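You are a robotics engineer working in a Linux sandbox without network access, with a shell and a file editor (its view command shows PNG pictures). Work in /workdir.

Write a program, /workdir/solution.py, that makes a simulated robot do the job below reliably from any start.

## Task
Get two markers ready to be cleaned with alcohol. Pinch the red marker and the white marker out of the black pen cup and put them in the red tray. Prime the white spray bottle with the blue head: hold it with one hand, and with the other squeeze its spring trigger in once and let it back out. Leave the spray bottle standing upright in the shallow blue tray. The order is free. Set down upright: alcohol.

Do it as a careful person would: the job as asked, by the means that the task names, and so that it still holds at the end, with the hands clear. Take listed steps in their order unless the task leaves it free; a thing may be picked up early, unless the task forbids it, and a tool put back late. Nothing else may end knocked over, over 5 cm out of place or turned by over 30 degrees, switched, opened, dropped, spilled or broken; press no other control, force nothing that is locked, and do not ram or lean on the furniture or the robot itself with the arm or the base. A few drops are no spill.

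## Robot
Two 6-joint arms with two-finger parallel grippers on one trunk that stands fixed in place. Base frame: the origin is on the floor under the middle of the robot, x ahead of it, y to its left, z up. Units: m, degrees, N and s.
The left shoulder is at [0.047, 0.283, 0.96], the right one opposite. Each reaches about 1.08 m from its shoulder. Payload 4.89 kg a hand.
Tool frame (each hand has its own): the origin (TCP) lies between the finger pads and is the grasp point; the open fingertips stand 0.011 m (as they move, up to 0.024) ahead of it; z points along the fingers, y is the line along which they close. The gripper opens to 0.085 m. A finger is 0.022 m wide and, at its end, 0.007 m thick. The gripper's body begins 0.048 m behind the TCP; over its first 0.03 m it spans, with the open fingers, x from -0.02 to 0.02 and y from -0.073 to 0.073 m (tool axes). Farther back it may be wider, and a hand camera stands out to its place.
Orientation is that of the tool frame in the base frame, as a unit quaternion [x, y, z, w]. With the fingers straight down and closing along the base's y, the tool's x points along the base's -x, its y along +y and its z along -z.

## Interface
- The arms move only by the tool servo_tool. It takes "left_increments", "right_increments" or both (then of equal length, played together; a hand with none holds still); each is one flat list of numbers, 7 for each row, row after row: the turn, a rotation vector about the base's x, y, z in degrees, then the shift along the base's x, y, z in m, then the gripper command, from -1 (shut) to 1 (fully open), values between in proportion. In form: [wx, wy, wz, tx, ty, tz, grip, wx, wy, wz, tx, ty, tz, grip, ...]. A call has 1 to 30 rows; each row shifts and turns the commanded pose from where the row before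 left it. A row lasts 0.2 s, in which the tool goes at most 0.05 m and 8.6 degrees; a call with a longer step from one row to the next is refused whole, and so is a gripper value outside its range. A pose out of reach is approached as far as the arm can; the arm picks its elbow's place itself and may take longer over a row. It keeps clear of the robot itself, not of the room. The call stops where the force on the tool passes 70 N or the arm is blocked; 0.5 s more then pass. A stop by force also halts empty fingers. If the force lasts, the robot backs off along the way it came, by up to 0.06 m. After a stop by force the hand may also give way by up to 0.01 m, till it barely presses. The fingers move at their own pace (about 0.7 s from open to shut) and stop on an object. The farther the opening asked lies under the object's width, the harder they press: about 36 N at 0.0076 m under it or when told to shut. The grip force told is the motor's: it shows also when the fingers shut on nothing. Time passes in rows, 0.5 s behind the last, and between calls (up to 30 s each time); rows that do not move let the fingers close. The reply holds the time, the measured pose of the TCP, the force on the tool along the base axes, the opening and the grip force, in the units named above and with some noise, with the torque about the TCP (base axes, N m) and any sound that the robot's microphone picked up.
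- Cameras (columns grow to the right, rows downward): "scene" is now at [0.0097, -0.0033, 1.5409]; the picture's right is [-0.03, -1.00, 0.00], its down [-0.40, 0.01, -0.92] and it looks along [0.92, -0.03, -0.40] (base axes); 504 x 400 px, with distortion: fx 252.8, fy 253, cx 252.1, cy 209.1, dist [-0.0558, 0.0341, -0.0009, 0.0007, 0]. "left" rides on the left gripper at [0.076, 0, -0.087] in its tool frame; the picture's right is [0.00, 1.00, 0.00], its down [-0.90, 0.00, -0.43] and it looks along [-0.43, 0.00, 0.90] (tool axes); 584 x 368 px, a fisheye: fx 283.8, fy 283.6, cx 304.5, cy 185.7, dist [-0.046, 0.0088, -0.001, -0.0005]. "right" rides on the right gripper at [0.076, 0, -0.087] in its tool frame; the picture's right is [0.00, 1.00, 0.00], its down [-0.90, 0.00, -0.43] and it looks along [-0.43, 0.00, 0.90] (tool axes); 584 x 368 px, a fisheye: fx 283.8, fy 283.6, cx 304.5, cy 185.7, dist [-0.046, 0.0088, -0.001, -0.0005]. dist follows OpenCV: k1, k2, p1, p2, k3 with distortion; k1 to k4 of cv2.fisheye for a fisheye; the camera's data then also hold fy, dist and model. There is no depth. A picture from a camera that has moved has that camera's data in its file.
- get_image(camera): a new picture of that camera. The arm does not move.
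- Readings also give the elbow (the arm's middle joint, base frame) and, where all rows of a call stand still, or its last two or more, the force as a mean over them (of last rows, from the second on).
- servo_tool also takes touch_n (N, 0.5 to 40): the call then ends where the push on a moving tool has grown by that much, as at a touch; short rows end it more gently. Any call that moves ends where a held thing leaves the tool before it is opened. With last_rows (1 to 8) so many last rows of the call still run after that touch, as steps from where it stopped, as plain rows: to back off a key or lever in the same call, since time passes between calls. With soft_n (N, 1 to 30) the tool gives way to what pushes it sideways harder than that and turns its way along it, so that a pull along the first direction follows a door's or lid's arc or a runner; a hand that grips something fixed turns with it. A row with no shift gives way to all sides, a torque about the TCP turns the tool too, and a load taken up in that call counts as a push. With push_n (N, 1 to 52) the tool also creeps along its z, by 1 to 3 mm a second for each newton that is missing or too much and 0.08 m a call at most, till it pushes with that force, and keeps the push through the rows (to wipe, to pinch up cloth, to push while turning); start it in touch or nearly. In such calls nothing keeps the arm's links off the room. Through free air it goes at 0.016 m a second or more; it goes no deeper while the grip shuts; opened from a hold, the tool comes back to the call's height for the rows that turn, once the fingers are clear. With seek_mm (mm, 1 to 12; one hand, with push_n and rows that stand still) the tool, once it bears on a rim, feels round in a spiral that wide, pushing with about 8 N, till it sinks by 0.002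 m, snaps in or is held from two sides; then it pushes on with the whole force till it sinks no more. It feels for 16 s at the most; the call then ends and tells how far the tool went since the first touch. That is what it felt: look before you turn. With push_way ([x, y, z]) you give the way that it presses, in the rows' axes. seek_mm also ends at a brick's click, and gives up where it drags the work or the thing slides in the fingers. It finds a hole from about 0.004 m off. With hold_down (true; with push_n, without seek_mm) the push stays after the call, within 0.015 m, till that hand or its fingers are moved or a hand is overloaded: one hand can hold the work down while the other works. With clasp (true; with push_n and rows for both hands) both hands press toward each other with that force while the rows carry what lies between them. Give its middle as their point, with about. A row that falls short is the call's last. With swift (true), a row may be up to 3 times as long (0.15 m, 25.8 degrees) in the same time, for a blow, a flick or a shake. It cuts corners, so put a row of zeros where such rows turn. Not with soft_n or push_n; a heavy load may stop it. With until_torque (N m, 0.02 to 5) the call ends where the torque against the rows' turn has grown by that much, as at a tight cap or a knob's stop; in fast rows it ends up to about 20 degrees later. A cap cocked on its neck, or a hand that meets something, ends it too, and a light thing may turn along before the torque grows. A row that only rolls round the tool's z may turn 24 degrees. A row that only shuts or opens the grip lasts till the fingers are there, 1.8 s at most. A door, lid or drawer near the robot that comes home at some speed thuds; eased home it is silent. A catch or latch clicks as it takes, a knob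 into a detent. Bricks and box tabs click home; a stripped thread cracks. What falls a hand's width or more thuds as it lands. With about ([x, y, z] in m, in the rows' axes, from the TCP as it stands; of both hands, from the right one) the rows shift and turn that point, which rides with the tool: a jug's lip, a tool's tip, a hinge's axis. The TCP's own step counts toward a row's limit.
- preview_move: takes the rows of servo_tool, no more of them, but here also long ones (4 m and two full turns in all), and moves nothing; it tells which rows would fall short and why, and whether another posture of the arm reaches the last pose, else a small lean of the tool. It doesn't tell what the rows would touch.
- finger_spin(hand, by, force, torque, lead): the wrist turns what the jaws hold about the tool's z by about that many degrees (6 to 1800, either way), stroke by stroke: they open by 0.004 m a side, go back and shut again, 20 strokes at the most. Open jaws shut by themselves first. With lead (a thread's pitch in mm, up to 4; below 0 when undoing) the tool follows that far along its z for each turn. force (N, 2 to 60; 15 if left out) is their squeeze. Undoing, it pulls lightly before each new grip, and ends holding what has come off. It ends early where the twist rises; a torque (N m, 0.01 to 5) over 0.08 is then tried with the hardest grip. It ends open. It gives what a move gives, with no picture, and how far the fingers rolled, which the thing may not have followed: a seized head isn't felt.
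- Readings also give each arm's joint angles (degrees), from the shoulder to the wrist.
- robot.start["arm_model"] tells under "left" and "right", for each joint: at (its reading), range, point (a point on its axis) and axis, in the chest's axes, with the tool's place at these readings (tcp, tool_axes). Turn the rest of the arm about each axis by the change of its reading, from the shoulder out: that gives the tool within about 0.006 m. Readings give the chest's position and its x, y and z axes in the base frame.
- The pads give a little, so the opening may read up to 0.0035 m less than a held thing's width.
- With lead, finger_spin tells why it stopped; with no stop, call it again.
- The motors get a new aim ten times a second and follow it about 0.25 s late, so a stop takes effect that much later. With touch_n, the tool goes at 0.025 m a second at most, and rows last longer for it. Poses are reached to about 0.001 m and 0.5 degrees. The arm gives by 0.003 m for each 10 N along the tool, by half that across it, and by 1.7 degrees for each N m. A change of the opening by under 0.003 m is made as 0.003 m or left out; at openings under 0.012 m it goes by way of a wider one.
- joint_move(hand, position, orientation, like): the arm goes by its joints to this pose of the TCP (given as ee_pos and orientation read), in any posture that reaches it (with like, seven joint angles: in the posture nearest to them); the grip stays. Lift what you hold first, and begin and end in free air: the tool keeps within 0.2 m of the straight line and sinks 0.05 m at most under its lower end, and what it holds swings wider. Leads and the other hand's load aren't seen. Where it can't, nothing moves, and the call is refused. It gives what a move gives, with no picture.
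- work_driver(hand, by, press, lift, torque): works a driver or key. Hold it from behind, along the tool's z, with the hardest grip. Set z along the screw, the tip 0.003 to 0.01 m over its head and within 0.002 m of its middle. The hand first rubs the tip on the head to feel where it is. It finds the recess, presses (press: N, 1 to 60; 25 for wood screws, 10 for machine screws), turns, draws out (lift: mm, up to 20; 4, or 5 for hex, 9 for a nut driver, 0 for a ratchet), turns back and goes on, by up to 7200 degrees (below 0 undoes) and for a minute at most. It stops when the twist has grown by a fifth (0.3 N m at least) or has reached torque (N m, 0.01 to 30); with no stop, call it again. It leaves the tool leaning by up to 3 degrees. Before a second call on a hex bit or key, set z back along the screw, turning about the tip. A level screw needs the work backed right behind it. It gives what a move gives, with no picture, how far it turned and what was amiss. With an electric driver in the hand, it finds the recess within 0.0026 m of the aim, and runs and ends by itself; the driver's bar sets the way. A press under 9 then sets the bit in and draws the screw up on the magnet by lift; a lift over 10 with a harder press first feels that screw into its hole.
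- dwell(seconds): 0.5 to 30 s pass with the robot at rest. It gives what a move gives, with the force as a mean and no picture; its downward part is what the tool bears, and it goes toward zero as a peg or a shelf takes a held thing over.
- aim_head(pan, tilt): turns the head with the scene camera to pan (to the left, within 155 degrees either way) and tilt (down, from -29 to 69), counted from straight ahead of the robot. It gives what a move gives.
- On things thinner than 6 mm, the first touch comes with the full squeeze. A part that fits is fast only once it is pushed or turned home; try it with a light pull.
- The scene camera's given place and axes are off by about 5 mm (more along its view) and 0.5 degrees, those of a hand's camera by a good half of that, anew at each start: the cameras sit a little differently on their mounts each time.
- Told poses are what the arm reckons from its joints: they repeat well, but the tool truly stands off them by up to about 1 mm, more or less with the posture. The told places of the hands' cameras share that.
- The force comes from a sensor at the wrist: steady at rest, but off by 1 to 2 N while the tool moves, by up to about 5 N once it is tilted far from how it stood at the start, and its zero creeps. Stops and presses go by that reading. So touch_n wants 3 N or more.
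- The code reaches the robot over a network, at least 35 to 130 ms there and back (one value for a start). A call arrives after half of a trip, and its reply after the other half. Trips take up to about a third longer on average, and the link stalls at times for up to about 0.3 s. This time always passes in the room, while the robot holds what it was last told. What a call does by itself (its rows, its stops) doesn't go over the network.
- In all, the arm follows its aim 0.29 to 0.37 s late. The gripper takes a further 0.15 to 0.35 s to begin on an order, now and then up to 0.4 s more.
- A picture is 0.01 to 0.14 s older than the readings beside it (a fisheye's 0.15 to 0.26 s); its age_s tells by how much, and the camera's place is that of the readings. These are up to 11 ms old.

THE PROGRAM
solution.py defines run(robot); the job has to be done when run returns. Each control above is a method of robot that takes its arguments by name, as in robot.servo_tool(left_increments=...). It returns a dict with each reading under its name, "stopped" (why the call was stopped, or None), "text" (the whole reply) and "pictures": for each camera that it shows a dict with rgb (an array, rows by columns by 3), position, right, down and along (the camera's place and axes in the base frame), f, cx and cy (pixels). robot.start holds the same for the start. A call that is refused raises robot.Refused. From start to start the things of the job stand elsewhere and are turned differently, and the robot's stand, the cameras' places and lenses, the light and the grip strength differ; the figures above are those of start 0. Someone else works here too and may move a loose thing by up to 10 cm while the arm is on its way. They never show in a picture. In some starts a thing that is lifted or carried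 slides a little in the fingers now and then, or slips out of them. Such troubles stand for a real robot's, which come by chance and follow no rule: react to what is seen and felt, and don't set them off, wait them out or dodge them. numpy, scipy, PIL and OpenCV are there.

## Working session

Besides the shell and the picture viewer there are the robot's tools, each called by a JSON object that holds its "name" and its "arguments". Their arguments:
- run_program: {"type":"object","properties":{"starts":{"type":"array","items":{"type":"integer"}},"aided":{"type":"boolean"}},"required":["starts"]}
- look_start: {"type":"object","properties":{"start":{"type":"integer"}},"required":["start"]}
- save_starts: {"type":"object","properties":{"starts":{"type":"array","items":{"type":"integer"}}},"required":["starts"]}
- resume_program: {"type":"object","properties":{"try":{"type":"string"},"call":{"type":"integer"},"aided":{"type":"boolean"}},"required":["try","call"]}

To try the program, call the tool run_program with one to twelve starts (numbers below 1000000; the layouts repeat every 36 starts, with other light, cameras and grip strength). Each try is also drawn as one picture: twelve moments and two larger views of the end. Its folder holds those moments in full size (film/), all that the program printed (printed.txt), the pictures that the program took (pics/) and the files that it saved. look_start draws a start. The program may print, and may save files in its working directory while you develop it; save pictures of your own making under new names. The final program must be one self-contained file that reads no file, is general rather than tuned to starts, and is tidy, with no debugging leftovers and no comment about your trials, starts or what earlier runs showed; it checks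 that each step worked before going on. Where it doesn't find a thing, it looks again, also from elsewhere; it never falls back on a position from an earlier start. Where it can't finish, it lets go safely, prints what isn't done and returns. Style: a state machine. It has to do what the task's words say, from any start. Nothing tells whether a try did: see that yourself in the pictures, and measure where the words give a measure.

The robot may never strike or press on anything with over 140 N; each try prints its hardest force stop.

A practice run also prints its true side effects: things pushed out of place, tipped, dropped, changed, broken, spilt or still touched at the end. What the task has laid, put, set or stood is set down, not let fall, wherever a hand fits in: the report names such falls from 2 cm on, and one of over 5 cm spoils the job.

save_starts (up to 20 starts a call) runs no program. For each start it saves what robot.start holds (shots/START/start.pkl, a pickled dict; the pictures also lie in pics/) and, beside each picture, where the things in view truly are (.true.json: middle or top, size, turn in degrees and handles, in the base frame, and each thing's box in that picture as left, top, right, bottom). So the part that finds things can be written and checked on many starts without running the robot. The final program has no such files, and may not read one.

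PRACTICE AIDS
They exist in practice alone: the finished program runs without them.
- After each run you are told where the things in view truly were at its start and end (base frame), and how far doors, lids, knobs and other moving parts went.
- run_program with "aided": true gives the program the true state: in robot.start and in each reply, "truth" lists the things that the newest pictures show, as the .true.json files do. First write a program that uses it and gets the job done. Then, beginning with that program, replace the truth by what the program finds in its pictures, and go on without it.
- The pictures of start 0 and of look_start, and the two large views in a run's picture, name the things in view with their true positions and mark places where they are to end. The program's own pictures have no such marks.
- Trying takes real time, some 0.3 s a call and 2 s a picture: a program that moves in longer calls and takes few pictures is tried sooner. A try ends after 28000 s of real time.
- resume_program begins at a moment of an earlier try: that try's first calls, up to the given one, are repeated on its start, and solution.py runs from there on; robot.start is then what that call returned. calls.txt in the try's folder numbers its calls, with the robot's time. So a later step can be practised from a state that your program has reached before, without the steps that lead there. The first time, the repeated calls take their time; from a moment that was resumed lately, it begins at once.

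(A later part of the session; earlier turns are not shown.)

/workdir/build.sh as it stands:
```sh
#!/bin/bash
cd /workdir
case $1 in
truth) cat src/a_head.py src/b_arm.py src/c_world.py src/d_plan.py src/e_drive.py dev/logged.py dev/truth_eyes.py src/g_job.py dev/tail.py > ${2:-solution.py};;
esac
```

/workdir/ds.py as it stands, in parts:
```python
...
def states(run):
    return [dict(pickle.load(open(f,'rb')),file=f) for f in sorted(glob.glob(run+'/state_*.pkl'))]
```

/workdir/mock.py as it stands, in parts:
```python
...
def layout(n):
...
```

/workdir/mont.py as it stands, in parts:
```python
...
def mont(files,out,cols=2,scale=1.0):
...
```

```bash
cd /workdir && cat src/e_drive.py src/g_job.py
```

```text
# ---------------------------------------------------------------- moving

ROW_SHIFT, ROW_TURN, ROWS_A_CALL = 0.035, 7.0, 30
TOUCH = 4.0


class Driver:
    """Moves the arms and the head, keeps the readings up to date, and raises a Setback where a move fails."""

    def __init__(self, robot, world):
        self.robot, self.world = robot, world
        self.pan = None
        self.note(robot.start)
        for arm in world.arms:
            arm.asked_width = arm.width

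    def note(self, reply):
        self.pan = reply["head pan, tilt"][0]
        for arm in self.world.arms:
            arm.update(reply)

    def call(self, control, **arguments):
        """Returns why the call was stopped, if it was."""
        try:
            reply = control(**arguments)
        except self.robot.Refused as refusal:
            raise Setback(f"a call was refused: {refusal}") from None
        self.note(reply)
        for arm in self.world.arms:
            if arm.held and arm.width < arm.held_width / 2:
                lost, arm.held = arm.held, None
                lost.lose()
                raise Setback(f"the {lost.name} slipped out of the {arm.name} hand")
        return reply["stopped"]

    def servo(self, arm, poses, **options):
        poses = np.concatenate([arm.pose[None], poses])
        rows = np.column_stack([turn_between(poses[:-1], poses[1:]), np.diff(poses[:, :3, 3], axis=0),
                                np.full(len(poses) - 1, np.clip(2 * arm.asked_width / OPEN - 1, -1, 1))])
        return self.call(self.robot.servo_tool, **{f"{arm.name}_increments": rows.ravel().tolist()}, **options)

    def glide(self, arm, poses, speed=1.0, joints=None):
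        """Goes through the poses, easing in and out."""
        distance, angle = apart(poses[:-1], poses[1:])
        if joints is not None:
            angle = np.maximum(angle, np.abs(np.diff(joints, axis=0)).max(axis=1))
        marks = np.append(0, np.cumsum(np.maximum(distance / ROW_SHIFT, angle / ROW_TURN) + 1e-6)) / speed
        count = int(marks[-1]) + 4
        pace = np.clip(np.minimum(np.arange(count), np.arange(count)[::-1]) + 1, 0, 3)
        stops = np.minimum(marks[-1] * np.cumsum(np.append(pace, 0)) / pace.sum(), marks[-1])
        axes = Slerp(marks, Rotation.from_matrix(poses[:, :3, :3]))(stops).as_matrix()
        origins = np.column_stack([np.interp(stops, marks, values) for values in poses[:, :3, 3].T])
        rows = frame(origins, axes[:, :, 0], axes[:, :, 2])
        for part in np.array_split(rows, -(-len(rows) // ROWS_A_CALL)):
            stopped = self.servo(arm, part)
            distance, angle = apart(arm.pose, part[-1])
            if stopped or distance > 0.008 or angle > 4:
                raise Setback(f"the {arm.name} arm did not arrive: {stopped or 'it fell short'}")

    def straight(self, arm, pose, speed=0.4):
        self.glide(arm, np.array([arm.pose, pose]), speed)

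    def follow(self, arm, legs):
        if legs is None:
            raise Setback(f"there is no clear way for the {arm.name} arm")
        for joints in legs:
            if np.abs(joints[-1] - joints[0]).max() > 0.05:
                self.glide(arm, arm.forward(joints), 0.65 if arm.held else 1.0, joints)

    def travel(self, arm, joints, **how):
        """Goes to these joint angles round what is in the way, flipping the wrist on the way if they ask for it."""
        flipped = bool(joints[4] < 0)
        if flipped != arm.flipped:
            self.travel(arm, GATE[arm.flipped], **how)
            gate = arm.forward(GATE[flipped])
            self.call(self.robot.joint_move, hand=arm.name, position=gate[:3, 3].tolist(),
                      orientation=Rotation.from_matrix(gate[:3, :3]).as_quat().tolist(),
                      like=np.insert(GATE[flipped], 2, 0).tolist())
            if flipped != arm.flipped:
                raise Setback(f"the {arm.name} wrist did not flip")
        self.follow(arm, self.world.route(arm, arm.joints, joints, load=arm.load, **how))

    def reach(self, arm, pose, flipped, **how):
        joints = arm.inverse(pose, flipped)
        if np.isnan(joints[0]):
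            raise Setback(f"a pose is out of the {arm.name} arm's reach")
        self.travel(arm, joints, **how)

    def park(self, arm):
        if np.abs(arm.joints - REST[arm.flipped]).max() > 3:
            self.travel(arm, REST[arm.flipped])

    def set_width(self, arm, width):
        """Moves the fingers and waits till they are there."""
        if abs(width - arm.asked_width) > 0.002:
            arm.asked_width = width
            self.servo(arm, np.array([arm.pose] * 7))

    def grasp(self, arm, thing, width, hold):
        """Shuts the fingers on a thing of this width, or opens them again if they do not find it."""
        before = arm.asked_width
        self.set_width(arm, 0.0)
        found = arm.width
        if not width - 0.005 < found < width + 0.004:
            self.set_width(arm, before)
            raise Setback(f"the fingers shut at {found:.3f} m, which is not the {thing.name}")
        arm.held, arm.hold, arm.held_width = thing, hold, found

    def release(self, arm, width):
        arm.held = None
        self.set_width(arm, width)

    def lower(self, arm, depth):
        """Sinks by depth at most; tells whether the hand or its load touched down."""
        steps = np.linspace(0, depth, int(min(depth / 0.002, ROWS_A_CALL - 2)) + 2)[1:]
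        return self.servo(arm, shifted(arm.pose, -steps[:, None] * UP), touch_n=TOUCH) is not None

    def look_at(self, point):
        tilt = np.degrees(np.arctan2(HEAD_HEIGHT - point[2], np.linalg.norm(point[:2])))
        self.aim_head(heading_of(point), tilt)

    def aim_head(self, pan, tilt):
        self.call(self.robot.aim_head, pan=float(np.clip(pan, -120, 120)), tilt=float(np.clip(tilt, 0, 65)))
# ---------------------------------------------------------------- the job

class State(Enum):
    SURVEY = auto()
    CHOOSE = auto()
    PINCH_MARKER = auto()
    LAY_MARKER = auto()
    TAKE_BOTTLE = auto()
    REGRIP_BOTTLE = auto()
    PRIME_BOTTLE = auto()
    STAND_BOTTLE = auto()
    CHECK = auto()
    RECOVER = auto()
    GIVE_UP = auto()
    DONE = auto()


MOST_SETBACKS = 14
SQUEEZED, RELAXED = 0.055, 0.058


class Job:
    """The state machine. Each state has a method of its name, which returns the next state."""

    def __init__(self, robot):
        self.world = World()
        self.driver = Driver(robot, self.world)
        self.eyes = Eyes(robot, self.world)
        self.laid = set()
        self.primed = self.stood = False
        self.grips, self.grip = all_grips(self.world), None
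        self.setbacks = 0

    def run(self):
        state = State.SURVEY
        while state is not State.DONE:
            try:
                state = getattr(self, state.name.lower())()
            except Setback as setback:
                print(f"{state.name}: {setback}")
                self.setbacks += 1
                state = State.RECOVER if self.setbacks <= MOST_SETBACKS else State.GIVE_UP

    # Looking

    def free_arms(self):
        return [arm for arm in self.world.arms if not arm.held]

    def holder(self):
        return next((arm for arm in self.world.arms if arm.held), None)

    def park_others(self, arm=None):
        for other in self.free_arms():
            if other is not arm:
                self.driver.park(other)

    def inspect(self, target, distance, elevation, subjects, count=2, arms=None):
        """Pictures of a place, taken by the hand cameras from different sides."""
        pictures = []
        for _ in range(count):
            sights = [unit(target - picture.position) for picture in pictures]
            arm, joints = plan_view(self.world, arms or self.free_arms(), target, distance, elevation, sights, subjects)
            arms = [arm]
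            self.park_others(arm)
            self.driver.travel(arm, joints)
            pictures.append(self.eyes.shoot(arm.name))
        return pictures

    def glance(self, thing):
        """A picture of a thing from the head."""
        self.driver.look_at(thing.place)
        return self.eyes.shoot("scene")

    def survey(self):
        world = self.world
        self.park_others()
        pan, pictures = self.driver.pan, []
        for turn in (25, -25):
            self.driver.aim_head(pan + turn, 35)
            pictures.append(self.eyes.shoot("scene"))
        self.driver.aim_head(pan, 35)
        self.eyes.survey(pictures)
        return State.CHOOSE

    def choose(self):
        world, arm = self.world, self.holder()
        if arm and arm.held in world.markers:
            return State.LAY_MARKER
        if arm:
            if not self.primed:
                return State.PRIME_BOTTLE if self.grip.frees_trigger else State.REGRIP_BOTTLE
            return State.STAND_BOTTLE
        if len(self.laid) < len(world.markers):
            return State.PINCH_MARKER
        if not (self.primed and self.stood):
            return State.TAKE_BOTTLE
        return State.CHECK

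    # The markers

    def pinch_marker(self):
        world, driver, eyes = self.world, self.driver, self.eyes
        tray, cup = world.red_tray, world.cup
        if not tray.measured:
            eyes.measure(tray, self.inspect(tray.middle, 0.30, 60, [tray], count=1))
        waiting = [marker for marker in world.markers if marker not in self.laid]
        pictures = self.inspect(cup.place + 0.11 * UP, 0.22, 45, [cup, *world.markers])
        eyes.measure(cup, pictures)
        for marker in waiting:
            eyes.find_marker(marker, pictures)
        plans = [(plan, marker) for marker in waiting if (plan := plan_pinch(world, marker))]
        if not plans:
            raise Setback("there is no way to pinch a marker")
        (_, arm, flipped, pose, lift), marker = min(plans, key=lambda pair: pair[0].cost)
        self.park_others(arm)
        driver.set_width(arm, PINCH_OPEN)
        driver.reach(arm, backed(pose, PINCH_RUN), flipped)
        eyes.confirm(marker, eyes.shoot(arm.name))
        driver.straight(arm, pose, 0.3)
        eyes.confirm(marker, eyes.shoot(arm.name))
        hold = np.linalg.inv(arm.pose) @ marker.pose
        hold[1, 3] = 0
        driver.grasp(arm, marker, 2 * MARKER_RADIUS, hold)
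        driver.straight(arm, shifted(arm.pose, lift), 0.4)
        return State.LAY_MARKER

    def lay_marker(self):
        world, driver, eyes = self.world, self.driver, self.eyes
        arm, tray = self.holder(), world.red_tray
        marker = arm.held
        eyes.measure_held(arm, [eyes.shoot(arm.name), self.glance(marker)])
        lay = plan_lay(world, arm, arm.flipped, marker, arm.hold)
        if not lay:
            raise Setback("there is no way to lay the marker down")
        driver.reach(arm, shifted(lay.pose, LAY_HOVER * UP), arm.flipped, margin=0.02)
        pictures = [eyes.shoot(arm.name), self.glance(marker)]
        eyes.confirm(tray, pictures[0])
        eyes.measure_held(arm, pictures)
        driver.straight(arm, shifted(lay.pose, 0.012 * UP))
        if not driver.lower(arm, 0.02):
            raise Setback("the marker did not touch the floor of the tray")
        driver.straight(arm, shifted(arm.pose, 0.001 * UP))
        driver.release(arm, PINCH_RELEASE)
        self.laid.add(marker)
        driver.straight(arm, shifted(lay.pose, LAY_HOVER * UP))
        eyes.shoot(arm.name)
        return State.CHOOSE

    # The bottle

    def remaining_costs(self):
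        """For each grip, what the rest of the job costs once the bottle is held with it, without a new grip."""
        spots = tray_spots(self.world)
        return {grip: grip.cost + plan_stand(self.world, grip, spots)[0] if self.primed or grip.frees_trigger else np.inf
                for grip in self.grips}

    def measure_blue_tray(self):
        tray = self.world.blue_tray
        pictures = self.inspect(tray.middle, 0.26, 60, [tray, *(self.world.figures or [])])
        self.eyes.measure(tray, pictures)
        self.eyes.find_figures(pictures)

    def take_bottle(self):
        world, driver, eyes = self.world, self.driver, self.eyes
        bottle = world.bottle
        if not world.blue_tray.measured:
            self.measure_blue_tray()
        eyes.measure(bottle, self.inspect(bottle.place + 0.14 * UP, 0.27, 40, [bottle]))
        rest = self.remaining_costs()
        least = min(rest.values())
        costs = {grip: 2 * grip_cost(world, grip, bottle.pose[None], margin=0.008)[0]
                 + min(rest[grip], least + REGRIP_COST + grip.cost + 1.5 * (not grip.frees_trigger and not self.primed))
                 for grip in rest}
        grip = min(costs, key=costs.get)
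        if not np.isfinite(costs[grip]):
            raise Setback("there is no way to grip the bottle")
        arm, pose = grip.arm, bottle.pose @ grip.pose
        self.park_others(arm)
        driver.set_width(arm, OPEN)
        driver.reach(arm, grip.run_up(pose), grip.flipped)
        eyes.confirm(bottle, eyes.shoot(arm.name))
        driver.straight(arm, pose, 0.3)
        eyes.confirm(bottle, eyes.shoot(arm.name))
        driver.grasp(arm, bottle, grip.width, np.linalg.inv(grip.pose))
        self.grip, self.stood = grip, False
        driver.straight(arm, shifted(arm.pose, GRIP_LIFT * UP))
        eyes.measure_held(arm, [eyes.shoot(arm.name), self.glance(bottle)])
        return State.CHOOSE

    def carry(self, feet):
        """Brings the bottle to the first of these poses that there is a way to, and returns its number."""
        for number, foot in enumerate(itertools.islice(feet, 6)):
            if legs := carry_route(self.world, self.grip.arm, foot):
                self.driver.follow(self.grip.arm, legs)
                return number
        raise Setback("there is no way to carry the bottle")

    def set_down(self, foot):
        """Lowers the bottle till it stands at this pose, lets go and draws the hand back."""
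        driver, arm = self.driver, self.grip.arm
        pose = foot @ np.linalg.inv(arm.hold)
        driver.straight(arm, shifted(pose, 0.012 * UP), 0.3)
        if not driver.lower(arm, 0.022):
            raise Setback("the bottle did not touch down")
        driver.straight(arm, shifted(arm.pose, 0.0005 * UP))
        driver.release(arm, OPEN)
        self.world.bottle.pose = foot
        driver.straight(arm, self.grip.run_up(arm.pose), 0.3)

    def regrip_bottle(self):
        feet = list(itertools.islice(plan_regrip(self.world, self.grip, self.remaining_costs()), 6))
        self.set_down(feet[self.carry(shifted(foot, GRIP_LIFT * UP) for foot in feet)])
        return State.CHOOSE

    def prime_bottle(self):
        world, driver, eyes = self.world, self.driver, self.eyes
        holder, bottle = self.grip.arm, world.bottle
        presser = world.other(holder)
        driver.set_width(presser, OPEN)
        driver.travel(presser, REST[True])
        plans = list(itertools.islice(plan_priming(world, self.grip), 6))
        reach = plans[self.carry(foot for foot, _ in plans)][1]
        driver.reach(presser, bottle.pose @ backed(reach, TRIGGER_RUN), True)
        eyes.measure_held(holder, [eyes.shoot(presser.name), eyes.shoot(holder.name), self.glance(bottle)])
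        driver.straight(presser, bottle.pose @ backed(reach, TRIGGER_RUN))
        driver.straight(presser, bottle.pose @ reach, 0.3)
        eyes.shoot(presser.name)
        driver.set_width(presser, 0.040)
        pressed = presser.width, presser.squeeze
        eyes.shoot(presser.name)
        driver.set_width(presser, OPEN)
        eyes.shoot(presser.name)
        driver.straight(presser, backed(presser.pose, TRIGGER_RUN), 0.3)
        if not (0.044 < pressed[0] < SQUEEZED and pressed[1] > 15):
            raise Setback(f"the trigger did not go in: the fingers shut at {pressed[0]:.3f} m")
        self.primed = True
        driver.park(presser)
        return State.CHOOSE

    def stand_bottle(self):
        world, eyes = self.world, self.eyes
        spots = tray_spots(world)
        cost, foot = plan_stand(world, self.grip, spots)
        if cost + self.grip.cost > min(self.remaining_costs().values()) + REGRIP_COST + 1:
            return State.REGRIP_BOTTLE
        self.carry([shifted(foot, TRAY_HOVER * UP)])
        eyes.measure_held(self.grip.arm, [eyes.shoot(self.grip.arm.name)])
        eyes.confirm(world.blue_tray, self.glance(world.blue_tray))
        self.set_down(foot)
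        self.stood = True
        eyes.shoot(self.grip.arm.name)
        return State.CHOOSE

    # The end, and what goes wrong

    def check(self):
        self.park_others()
        self.glance(self.world.bottle)
        print("Both markers lie in the red tray, and the primed spray bottle stands in the blue tray.")
        return State.DONE

    def recover(self):
        for arm in self.free_arms():
            self.eyes.shoot(arm.name)
        self.eyes.shoot("scene")
        if self.setbacks > 3: return State.DONE
        for thing in (self.world.bottle, self.world.red_tray, self.world.blue_tray, self.world.cup):
            if not (self.holder() and self.holder().held is thing): thing.pose = self.eyes.true_pose(thing)
        if self.world.figures: self.eyes.find_figures([])
        for arm in self.free_arms():
            self.driver.set_width(arm, OPEN)
        self.park_others()
        self.eyes.shoot("scene")
        return State.CHOOSE

    def give_up(self):
        return State.DONE


def run(robot):
    Job(robot).run()
```

```bash
cd /workdir && cat dev/logged.py dev/truth_eyes.py dev/tail.py mock.py all.sh ds.py vis.py mont.py holds.py t.py grips.py
```

```text
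# ---- development only
import pickle, json
LOG = open("log.txt", "w") if __name__ != "mocksol" else None
def log(*a):
    print(*a, file=LOG, flush=True)
def true_bottle(seen):
    t = seen["alcohol sprayer"][0]; c = np.array(t["centre"])
    if "alcohol sprayer trigger" not in seen or t["tilt"] < 1:
        return standing(c - 0.106 * UP - 0.010 * way(t["yaw"] + 180), t["yaw"] + 180)
    g = seen["alcohol sprayer trigger"][0]
    R = Rotation.align_vectors([unit(np.array(g["axis"])), unit(g["pivot"] - c)], [[0, 1, 0], unit(np.array([0.026, 0, 0.079]))])[0].as_matrix()
    return frame(c - R @ [0.010, 0, 0.106], R[:, 0], R[:, 2])
class Logged:
    def __init__(s, robot):
        s._r = robot; s.start = robot.start; s.Refused = robot.Refused; s.n = 0; s.truth = robot.start.get("truth"); s.prev = set(); s.seen = {}; s.world = None
        s.keep(s.truth)
    def keep(s, truth):
        by = {}
        for t in truth or []:
            if "top" in t and not any("centre" in u and u["name"] == t["name"] for u in truth): t = dict(t, centre=t["top"])
            if "centre" in t: by.setdefault(t["name"], []).append(t)
        for k, v in by.items():
            if len(v) >= len(s.seen.get(k, [])) or k not in ("marker pen", "wet resin figure"): s.seen[k] = v
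            else:
                old = list(s.seen[k])
                for t in v:
                    i = int(np.argmin([np.linalg.norm(np.subtract(u["centre"], t["centre"])) for u in old])); old.pop(i)
                s.seen[k] = v + old
    def __getattr__(s, name):
        f = getattr(s._r, name)
        def call(**kw):
            r = f(**kw); s.n += 1
            s.truth = r.get("truth"); s.keep(s.truth)
            line_ = f"  [{s.n}] {name} " + (kw.get("camera", "") if name == "get_image" else f"t={r['t']} {[(k[0], len(v) // 7) for k, v in kw.items() if k.endswith('increments')]} L{r['left_ee_pos']} {r['left_grip_width']}/{r['left_grip_force']} R{r['right_ee_pos']} {r['right_grip_width']}/{r['right_grip_force']} {(r['stopped'] or '').split(';')[0]}")
            ch = []
            held = [a for a in s.world.arms if a.held] if s.world else []
            for t in s.truth or []:
                if "centre" not in t: continue
                key = (t["name"], tuple(t["centre"]), t.get("yaw"), t.get("tilt"), t.get("now"))
                if key not in s.prev and "trigger" not in t["name"] or (t.get("now") or 0) > 1:
                    ch.append(f"{t['name'][:9]} {t['centre']} y{t.get('yaw')} t{t.get('tilt')} {t.get('now', '')}")
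                s.prev.add(key)
            if held and name != "get_image" and s.seen:
                a = held[0]; R = Rotation.from_quat(r[a.name + "_orientation"]).as_matrix(); p = np.array(r[a.name + "_ee_pos"])
                mid = (a.hold @ [0.010, 0, 0.106, 1] if a.held.shape is BOTTLE else a.hold[:, 3])[:3]
                rel = min(((np.array(t["centre"]) - p) @ R - mid for t in s.seen["alcohol sprayer" if a.held.shape is BOTTLE else "marker pen"]), key=np.linalg.norm)
                ch.append(f"HOLD {np.rint(rel * 1000).astype(int).tolist()} F{r[a.name + '_wrist_force']}")
            log(line_ + ("\n        " + " | ".join(ch) if ch else ""))
            extra = [l for l in r.get("text", "").split("\n") if "sound" in l or "heard" in l or "micro" in l]
            if extra: log("        TEXT", extra, [k for k in r if "left" not in k and "right" not in k])
            return r
        return call
# ---- development only: perception from the true state
import pickle, json
class Shot:
    def __init__(s, d): s.position = np.array(d["position"])
class Eyes:
    def __init__(s, robot, world):
        s.robot, s.world = robot, world
    def shoot(s, camera):
        r = s.robot.get_image(camera=camera)
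        if LOG:
            w = s.world
            pickle.dump(dict(n=s.robot.n, camera=camera, truth=r.get("truth"), pic=r["pictures"][camera], seen=s.robot.seen,
                             arms={a.name: dict(joints=a.joints, pose=a.pose, width=a.width, held=a.held and a.held.name, hold=a.hold) for a in w.arms},
                             things={t.name: t.pose for t in [w.bottle, w.cup, w.red_tray, w.blue_tray, *w.markers]}), open(f"state_{s.robot.n:03d}.pkl", "wb"))
        return Shot(r["pictures"][camera])
    def true_pose(s, thing):
        seen = s.robot.seen; w = s.world
        def foot(t, z=DESK): return standing(np.array([*t["centre"][:2], z]), t["yaw"])
        if thing is w.bottle:
            return true_bottle(seen)
        if thing is w.red_tray: return foot(seen["red tray"][0])
        if thing is w.blue_tray: return foot(seen["drip tray"][0])
        if thing is w.cup:
            if "pen cup" in seen: return foot(seen["pen cup"][0])
            if thing.pose is not None: return thing.pose
            m = min(seen["marker pen"], key=lambda t: t["centre"][0])
            return standing(np.array([m["centre"][0] + 0.007, m["centre"][1] - 0.012, DESK]))
        ms = [t for t in seen["marker pen"] if t["tilt"] < 5 and t["centre"][2] < 1.135]
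        if thing.pose is not None:
            t = min(ms, key=lambda t: np.linalg.norm(t["centre"] - thing.place), default=None)
        else:
            d = np.array([-0.021, 0.012, 0]) @ standing(np.zeros(3), getattr(s, "turn", 0))[:3, :3].T
            t = max(ms, key=lambda t: np.dot(t["centre"], d) * (1 if thing.colour == "white" else -1), default=None)
        if t is None: raise Setback("marker not upright")
        return standing(np.array(t["centre"]))
    def survey(s, pictures):
        w = s.world
        for thing in (w.bottle, w.cup, w.red_tray, w.blue_tray): thing.pose = s.true_pose(thing)
        s.turn = turn = -45 if w.cup.place[1] < -0.2 else 0
        P = (Desk.POINTS - w.cup.place) @ standing(np.zeros(3), turn)[:3, :3]
        top = (P[..., 0] > -0.29) & (P[..., 1] < 0.62) & (P[..., 0] < 0.9) & (P[..., 1] > -1.1)
        bare = top & (np.hypot(P[..., 0] - 0.21, P[..., 1] + 0.02) > 0.09) & (P[..., 0] < 0.5)
        w.desk = Desk(top, bare)
    def measure(s, thing, pictures):
        thing.pose = s.true_pose(thing); thing.measured = True
    find_marker = measure
    def find_figures(s, pictures):
        s.world.figures = [Thing("figure", FIGURE, None, standing(np.array([*t["centre"][:2], DESK + BLUE_FLOOR]))) for t in s.robot.seen["wet resin figure"]]
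    def confirm(s, thing, picture):
        d = apart(thing.pose, s.true_pose(thing))[0]
        if d > 0.005: raise Setback(f"the {thing.name} has moved by {d:.3f}")
    def measure_held(s, arm, pictures):
        if arm.held is s.world.bottle:
            arm.held.pose = true_bottle(s.robot.seen); arm.hold = np.linalg.inv(arm.pose) @ arm.held.pose


def run(robot):
    import time
    job = Job(Logged(robot))
    job.driver.robot.world = job.world
    for state in State:
        name = state.name.lower()
        if hasattr(job, name):
            def wrap(f, name=name):
                def g():
                    log("==", name); t = time.process_time()
                    try: return f()
                    except Setback as e: log("SETBACK", e); raise
                    finally: log("   cpu %.1f" % (time.process_time() - t))
                return g
            setattr(job, name, wrap(getattr(job, name)))
    job.run()
    return job
"""A kinematic stand-in for the robot, to try the planner offline."""
import sys, pickle, json, io, contextlib, time, numpy as np, importlib
from scipy.spatial.transform import Rotation as Rot
S=importlib.import_module('mocksol')
import kin
def layout(n):
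    d=pickle.load(open(f'/workdir/shots/{n}/start.pkl','rb')); T={}
    for c in ['scene','left','right']:
        for t in json.load(open(f'/workdir/shots/{n}/pics/000_{c}.true.json'))['things']:
            if 'trigger' in t['name']: continue
            t=dict(t)
            if 'top' in t: t['centre']=[*t['top'][:2],1.062]; t['tilt']=0
            T[(t['name'],tuple(np.round(t['centre'][:2],3)))]=t
    T=[t for t in T.values() if t['name']!='wet resin figure']
    return d,T
EXTRA=json.load(open('/workdir/extra.json'))
class Mock:
    mock=True
    class Refused(Exception): pass
    def __init__(s,n,rng=None):
        d,T=layout(n); s.t=0; s.pan=d['head pan, tilt'][0]
        T=[t for t in T if t['name'] not in('tape roll',) and not(t['name']=='marker pen' and t['tilt']>5)]
        for t in EXTRA.get(str(n),[]):
            if not any(u['name']==t['name'] for u in T): T.append(t)
        s.T=T
        if not any(t['name']=='pen cup' for t in T):
            m=min((t for t in T if t['name']=='marker pen'),key=lambda t:t['centre'][0]); T.append(dict(name='pen cup',centre=[m['centre'][0]+0.007,m['centre'][1]-0.012,1.097],yaw=0,tilt=0))
        tray=[t for t in T if t['name']=='drip tray'][0]
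        for a in (-0.06,0.04):
            T.append(dict(name='wet resin figure',centre=list(np.array(tray['centre'])+a*S.way(tray['yaw'])),yaw=0,tilt=0))
        s.arms={}
        for h in('left','right'):
            a=S.Arm(h); a.update(d); s.arms[h]=a; a.obj=None
        s.start=s.reply()
    def reply(s,stopped=None):
        r={'t':round(s.t,1),'stopped':stopped,'head pan, tilt':[s.pan,30],'text':'','truth':[dict(t,centre=[round(float(v),4) for v in t['centre']]) for t in s.T]}
        for h,a in s.arms.items():
            r.update({h+'_ee_pos':a.pose[:3,3].round(4).tolist(),h+'_orientation':Rot.from_matrix(a.pose[:3,:3]).as_quat().tolist(),h+'_joint angles':np.insert(a.joints,2,0).round(1).tolist(),h+'_grip_width':round(a.width,4),h+'_grip_force':35 if a.width>getattr(a,'ask',1)+0.002 else 0,h+'_wrist_force':[0,0,0]})
        return r
    def move(s,a,pose,flip):
        q=kin.ik(a.name,pose[:3,3],pose[:3,:3],flip)
        if q is None or not kin.ok(q): return False
        a.joints,a.pose=q,pose
        if a.obj:
            t,hold=a.obj; P=pose@hold; t['centre']=P[:3,3].tolist(); t['tilt']=float(np.degrees(np.arccos(np.clip(P[2,2],-1,1)))); t['yaw']=float(S.heading_of(P[:3,0]))
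        return True
    def servo_tool(s,touch_n=None,**kw):
        stopped=None
        for k,v in kw.items():
            a=s.arms[k.split('_')[0]]; rows=np.reshape(v,(-1,7))
            if len(rows)>30 or np.linalg.norm(rows[:,:3],axis=1).max()>8.6 or np.linalg.norm(rows[:,3:6],axis=1).max()>0.05: raise s.Refused('row too long')
            s.t+=0.2*len(rows)+0.6
            for r in rows:
                P=a.pose.copy(); P[:3,:3]=Rot.from_rotvec(r[:3],degrees=True).as_matrix()@P[:3,:3]; P[:3,3]+=r[3:6]
                if not s.move(a,P,a.joints[4]<0): stopped='out of reach'; break
                if touch_n and a.obj:
                    t=a.obj[0]; low=t['centre'][2]-(0.106 if t['name'][0]=='a' else 0.007)
                    if low<1.0545 and (t['name'][0]!='a' or low<1.0505 or np.linalg.norm(np.subtract(t['centre'],[u for u in s.T if u['name']=='drip tray'][0]['centre'])[:2])<0.1) or S.placed(a.pose,S.hand_balls(0.014)[:30,:3])[:,2].min()-0.004<1.0545: stopped='touch'; break
            ask=(rows[-1,6]+1)/2*0.085
            if abs(ask-getattr(a,'ask',0.085))>1e-3:
                a.ask=ask; a.width=ask; a.obj=None
                for t in s.T:
                    c=np.array(t['centre']); rel=(c-a.pose[:3,3])@a.pose[:3,:3]
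                    if t['name']=='marker pen' and ask<0.014 and abs(rel[1])<0.008 and np.linalg.norm(rel)<0.07:
                        a.width=0.0135; a.obj=(t,np.linalg.inv(a.pose)@S.standing(c))
                    if t['name'][0]=='a' and ask<0.05 and np.linalg.norm(rel)<0.07:
                        if ask>0.03: a.width=0.051; continue
                        a.width=0.030 if a.pose[2,3]>c[2]+0.025 else 0.042 if a.pose[2,3]>c[2] else 0.05 if abs(S.way(t['yaw'])@a.pose[:3,1])<0.7 else 0.066; a.obj=(t,np.linalg.inv(a.pose)@S.standing(c,t['yaw']))
        return s.reply(stopped)
    def joint_move(s,hand,position,orientation,like):
        a=s.arms[hand]; P=np.eye(4); P[:3,:3]=Rot.from_quat(orientation).as_matrix(); P[:3,3]=position
        s.move(a,P,like[5]<0); s.t+=3; return s.reply()
    def aim_head(s,pan,tilt): s.pan=pan; s.t+=1; return s.reply()
    def dwell(s,seconds): return s.reply()
    def get_image(s,camera):
        p=np.array([0,0,1.53]) if camera=='scene' else S.placed(s.arms[camera].pose,S.CAMERA_AT[None])[0]
        return dict(truth=s.reply()['truth'],pictures={camera:dict(position=p)},stopped=None,text='')
if __name__=='__main__':
    verbose=sys.argv[1]=='-v'
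    for n in map(int,sys.argv[1+verbose:]):
        out=io.StringIO(); t0=time.time()
        try:
            m=Mock(n)
            with contextlib.redirect_stdout(out): S.run(m)
        except Exception as e:
            import traceback; out.write('EXC '+traceback.format_exc()[-700:].replace('\n',' / '))
        L=out.getvalue().split('\n')
        if verbose: print('\n'.join(L))
        print(n,'%.0fs'%(time.time()-t0),'robot %.0fs'%m.t,' '.join(l[3:8] for l in L if l.startswith('==') and 'choose' not in l),[l for l in L if l and l[0] not in ' ='],flush=True)
export OMP_NUM_THREADS=1; (python3 mock.py $(seq 0 17) > m1.txt & python3 mock.py $(seq 18 35) > m2.txt; wait); cat m1.txt m2.txt | cut -c1-260 | sed 's/Both markers lie.*/OK/; s/surve pinch lay_m pinch lay_m/M/'
import pickle,glob,numpy as np
def states(run):
    return [dict(pickle.load(open(f,'rb')),file=f) for f in sorted(glob.glob(run+'/state_*.pkl'))]
import numpy as np, json, cv2
from PIL import Image
def load(path):
    d=json.load(open(path[:-4]+'.json')); d={k:(np.array(v) if isinstance(v,list) else v) for k,v in d.items()}
    d['rgb']=np.array(Image.open(path).convert('RGB')); return d
def project(c,P):
    P=np.asarray(P,float); d=P-c['position']
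    x,y,z=d@c['right'],d@c['down'],d@c['along']; k=c['dist']
    if c['model']=='fisheye':
        r=np.hypot(x,y)+1e-12; t=np.arctan2(r,z); t2=t*t
        s=t*(1+t2*(k[0]+t2*(k[1]+t2*(k[2]+t2*k[3]))))/r
        u,v=x*s,y*s
    else:
        a,b=x/z,y/z; r2=a*a+b*b; s=1+r2*(k[0]+r2*(k[1]+r2*k[4]))
        u=a*s+2*k[2]*a*b+k[3]*(r2+2*a*a); v=b*s+k[2]*(r2+2*b*b)+2*k[3]*a*b
    return np.stack([c['cx']+c['f']*u,c['cy']+c['fy']*v],-1)
def rect(c,o,ex,ey,xr,yr,res,grid=0.01):
    xs=np.arange(xr[0],xr[1],res); ys=np.arange(yr[1],yr[0],-res)
    X,Y=np.meshgrid(xs,ys); uv=project(c,np.array(o)+X[...,None]*ex+Y[...,None]*ey).astype(np.float32)
    im=cv2.remap(c['rgb'],uv[...,0],uv[...,1],cv2.INTER_CUBIC)
    if grid:
        ov=im.copy()
        for g in np.arange(np.ceil(xr[0]/grid)*grid,xr[1],grid):
            i=int(round((g-xr[0])/res)); cv2.line(ov,(i,0),(i,len(ys)),(255,0,0) if abs(g)<1e-6 else (0,200,0),1); cv2.putText(im,f'{g*100:.0f}',(i+2,12),0,0.4,(255,0,255));cv2.putText(ov,f'{g*100:.0f}',(i+2,12),0,0.4,(255,0,255))
        for g in np.arange(np.ceil(yr[0]/grid)*grid,yr[1],grid):
            i=int(round((yr[1]-g)/res)); cv2.line(ov,(0,i),(len(xs),i),(0,200,0),1); cv2.putText(im,f'{g*100:.0f}',(2,i-2),0,0.4,(255,0,255)); cv2.putText(ov,f'{g*100:.0f}',(2,i-2),0,0.4,(255,0,255))
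        im=cv2.addWeighted(im,0.65,ov,0.35,0)
    return im
import sys
from PIL import Image, ImageDraw
def mont(files,out,cols=2,scale=1.0):
    ims=[Image.open(f).convert('RGB') if isinstance(f,str) else Image.fromarray(f) for f in files]
    w=max(i.width for i in ims); h=max(i.height for i in ims)
    W=Image.new('RGB',(w*cols,h*((len(ims)+cols-1)//cols)))
    for k,i in enumerate(ims):
        W.paste(i,(w*(k%cols),h*(k//cols)))
        if isinstance(files[k],str): ImageDraw.Draw(W).text((w*(k%cols)+3,h*(k//cols)+3),files[k].split('/')[-1],fill=(255,255,0))
    if scale!=1: W=W.resize((int(W.width*scale),int(W.height*scale)),Image.LANCZOS)
    W.save(out)
if __name__=='__main__':
    mont(sys.argv[4:],sys.argv[1],int(sys.argv[2]),float(sys.argv[3]))
import sys,re
for d in sys.argv[1:]:
    out=[];last=None
    for l in open(d+'/log.txt'):
        if l.startswith('==') and 'choose' not in l: out.append(l[3:8].upper())
        m=re.search(r'HOLD (\[.*?\])',l)
        if m:
            v=eval(m.group(1))
            if last is None or max(abs(a-b) for a,b in zip(v,last))>=2: out.append(str(v).replace(' ','')); last=v
        if 'TEXT' in l or 'SETBACK' in l: out.append(l.strip()[:100])
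    print(d[5:],' '.join(out))
import mock, numpy as np, sys, io, contextlib
S=mock.S
orig=S.World.route
def route(self,arm,start,goal,**k):
    r=orig(self,arm,start,goal,**k)
    if r is None:
        lv=k.pop('level',None); k.pop('margin',None)
        print('NOROUTE',arm.name,lv,start.round(),goal.round(),self.clearance(arm,[start,goal],**k).round(3),arm.forward(start)[:3,3].round(3),arm.forward(goal)[:3,3].round(3),file=sys.stderr)
    return r
S.World.route=route
with contextlib.redirect_stdout(io.StringIO()): S.run(mock.Mock(int(sys.argv[1])))
import mocksol as S, numpy as np, collections
G=S.all_grips(S.World()); print(len(G))
D=collections.defaultdict(list)
for g in G:
    if g.arm.name=='left': D[(round(g.width,3),g.flipped,round(float(np.degrees(np.arcsin(-g.pose[2,2])))))].append(round(float(S.heading_of(g.pose[:3,2]))))
for k,v in D.items(): print(k,v)
```

View /workdir/start0/pics/000_scene.png

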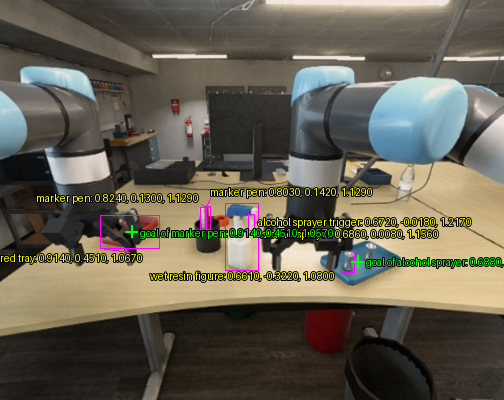

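```bash
cd /workdir && ./build.sh truth mocksol.py && python3 grips.py && for n in 4 5 12; do python3 - <<EOF
import mock, numpy as np
d,T=mock.layout($n)
print($n,[(t['name'],np.round(t['centre'][:2],3).tolist(),t['yaw']) for t in T if t['name'] in('alcohol sprayer','drip tray','pen cup','red tray')])
EOF
done; python3 mock.py 4 5 12
```

```text
174
(0.05, True, 0) [0, 0, 180, 180]
(0.05, True, 10) [0, 0, 180, 180]
(0.05, True, 18) [0, 0, 180]
(0.05, False, 28) [0, 0, 180, 180]
(0.05, False, 38) [0, 0, 180, 180]
(0.066, True, 0) [90, 90, -90, -90]
(0.066, True, 10) [90, 90, -90, -90]
(0.066, True, 18) [90, 90, -90, -90]
(0.066, False, 28) [90, 90, -90, -90]
(0.066, False, 38) [90, 90, -90, -90]
(0.03, True, 0) [0, 15, 30, 45, 180, -45, -30, -15]
(0.03, True, 12) [0, 15, 30, 45, 165, 180, -165, -45, -30, -15]
(0.03, True, 24) [0, 15, 45, -45, -15]
(0.03, False, 32) [0]
(0.042, True, 0) [75, 90, 105, 120, 135, 150, 165, 180, -165, -150, -135, -120, -105, -90, -75]
(0.042, True, 8) [75, 90, 105, 165, 180, -165, -105, -90, -75]
4 [('alcohol sprayer', [0.97, 0.206], -82.0), ('drip tray', [0.995, -0.253], 67.0), ('red tray', [0.796, 0.39], -170.0)]
5 [('alcohol sprayer', [0.989, 0.047], 1.0), ('drip tray', [0.781, -0.42], -19.0), ('red tray', [0.736, 0.387], 154.0)]
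12 [('alcohol sprayer', [0.42, -0.461], -88.0), ('drip tray', [0.55, -0.824], -92.0), ('red tray', [0.95, -0.233], -13.0), ('pen cup', [0.665, -0.41], -45.0)]
4 4s robot 200s surve pinch lay_m pinch lay_m take_ recov take_ recov take_ recov take_ recov ['SETBACK there is no way to grip the bottle', 'TAKE_BOTTLE: there is no way to grip the bottle', 'SETBACK there is no way to grip the bottle', 'TAKE_BOTTLE: there is no way to grip the bottle', 'SETBACK there is no way to grip the bottle', 'TAKE_BOTTLE: there is no way to grip the bottle', 'SETBACK there is no way to grip the bottle', 'TAKE_BOTTLE: there is no way to grip the bottle']
5 4s robot 202s surve pinch lay_m pinch lay_m take_ recov take_ recov take_ recov take_ recov ['SETBACK there is no way to grip the bottle', 'TAKE_BOTTLE: there is no way to grip the bottle', 'SETBACK there is no way to grip the bottle', 'TAKE_BOTTLE: there is no way to grip the bottle', 'SETBACK there is no way to grip the bottle', 'TAKE_BOTTLE: there is no way to grip the bottle', 'SETBACK there is no way to grip the bottle', 'TAKE_BOTTLE: there is no way to grip the bottle']
12 21s robot 187s surve pinch lay_m pinch lay_m take_ regri recov regri recov regri recov regri recov ['SETBACK there is no way to carry the bottle', 'REGRIP_BOTTLE: there is no way to carry the bottle', 'SETBACK there is no way to carry the bottle', 'REGRIP_BOTTLE: there is no way to carry the bottle', 'SETBACK there is no way to carry the bottle', 'REGRIP_BOTTLE: there is no way to carry the bottle', 'SETBACK there is no way to carry the bottle', 'REGRIP_BOTTLE: there is no way to carry the bottle']
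```

```bash
cd /workdir && python3 - <<'EOF'
import ds, mont
S=ds.states('runs/008_start0')
print(len(S))
mont.mont([s['pic']['rgb'] for s in S[:12]],'v/a.png',3,0.9)
mont.mont([s['pic']['rgb'] for s in S[12:24]],'v/b.png',3,0.9)
mont.mont([s['pic']['rgb'] for s in S[24:]],'v/c.png',3,0.9)
print([(s['n'],s['camera']) for s in S])
EOF
```

```text
39
[(4, 'scene'), (6, 'scene'), (9, 'left'), (11, 'left'), (14, 'left'), (18, 'left'), (20, 'left'), (23, 'left'), (25, 'scene'), (29, 'left'), (31, 'scene'), (37, 'left'), (40, 'left'), (43, 'left'), (47, 'left'), (49, 'left'), (52, 'left'), (54, 'scene'), (58, 'left'), (60, 'scene'), (66, 'left'), (69, 'right'), (71, 'right'), (73, 'right'), (76, 'right'), (80, 'right'), (82, 'right'), (85, 'right'), (87, 'scene'), (94, 'left'), (95, 'right'), (97, 'scene'), (100, 'left'), (102, 'left'), (104, 'left'), (109, 'right'), (111, 'scene'), (117, 'right'), (121, 'scene')]
```

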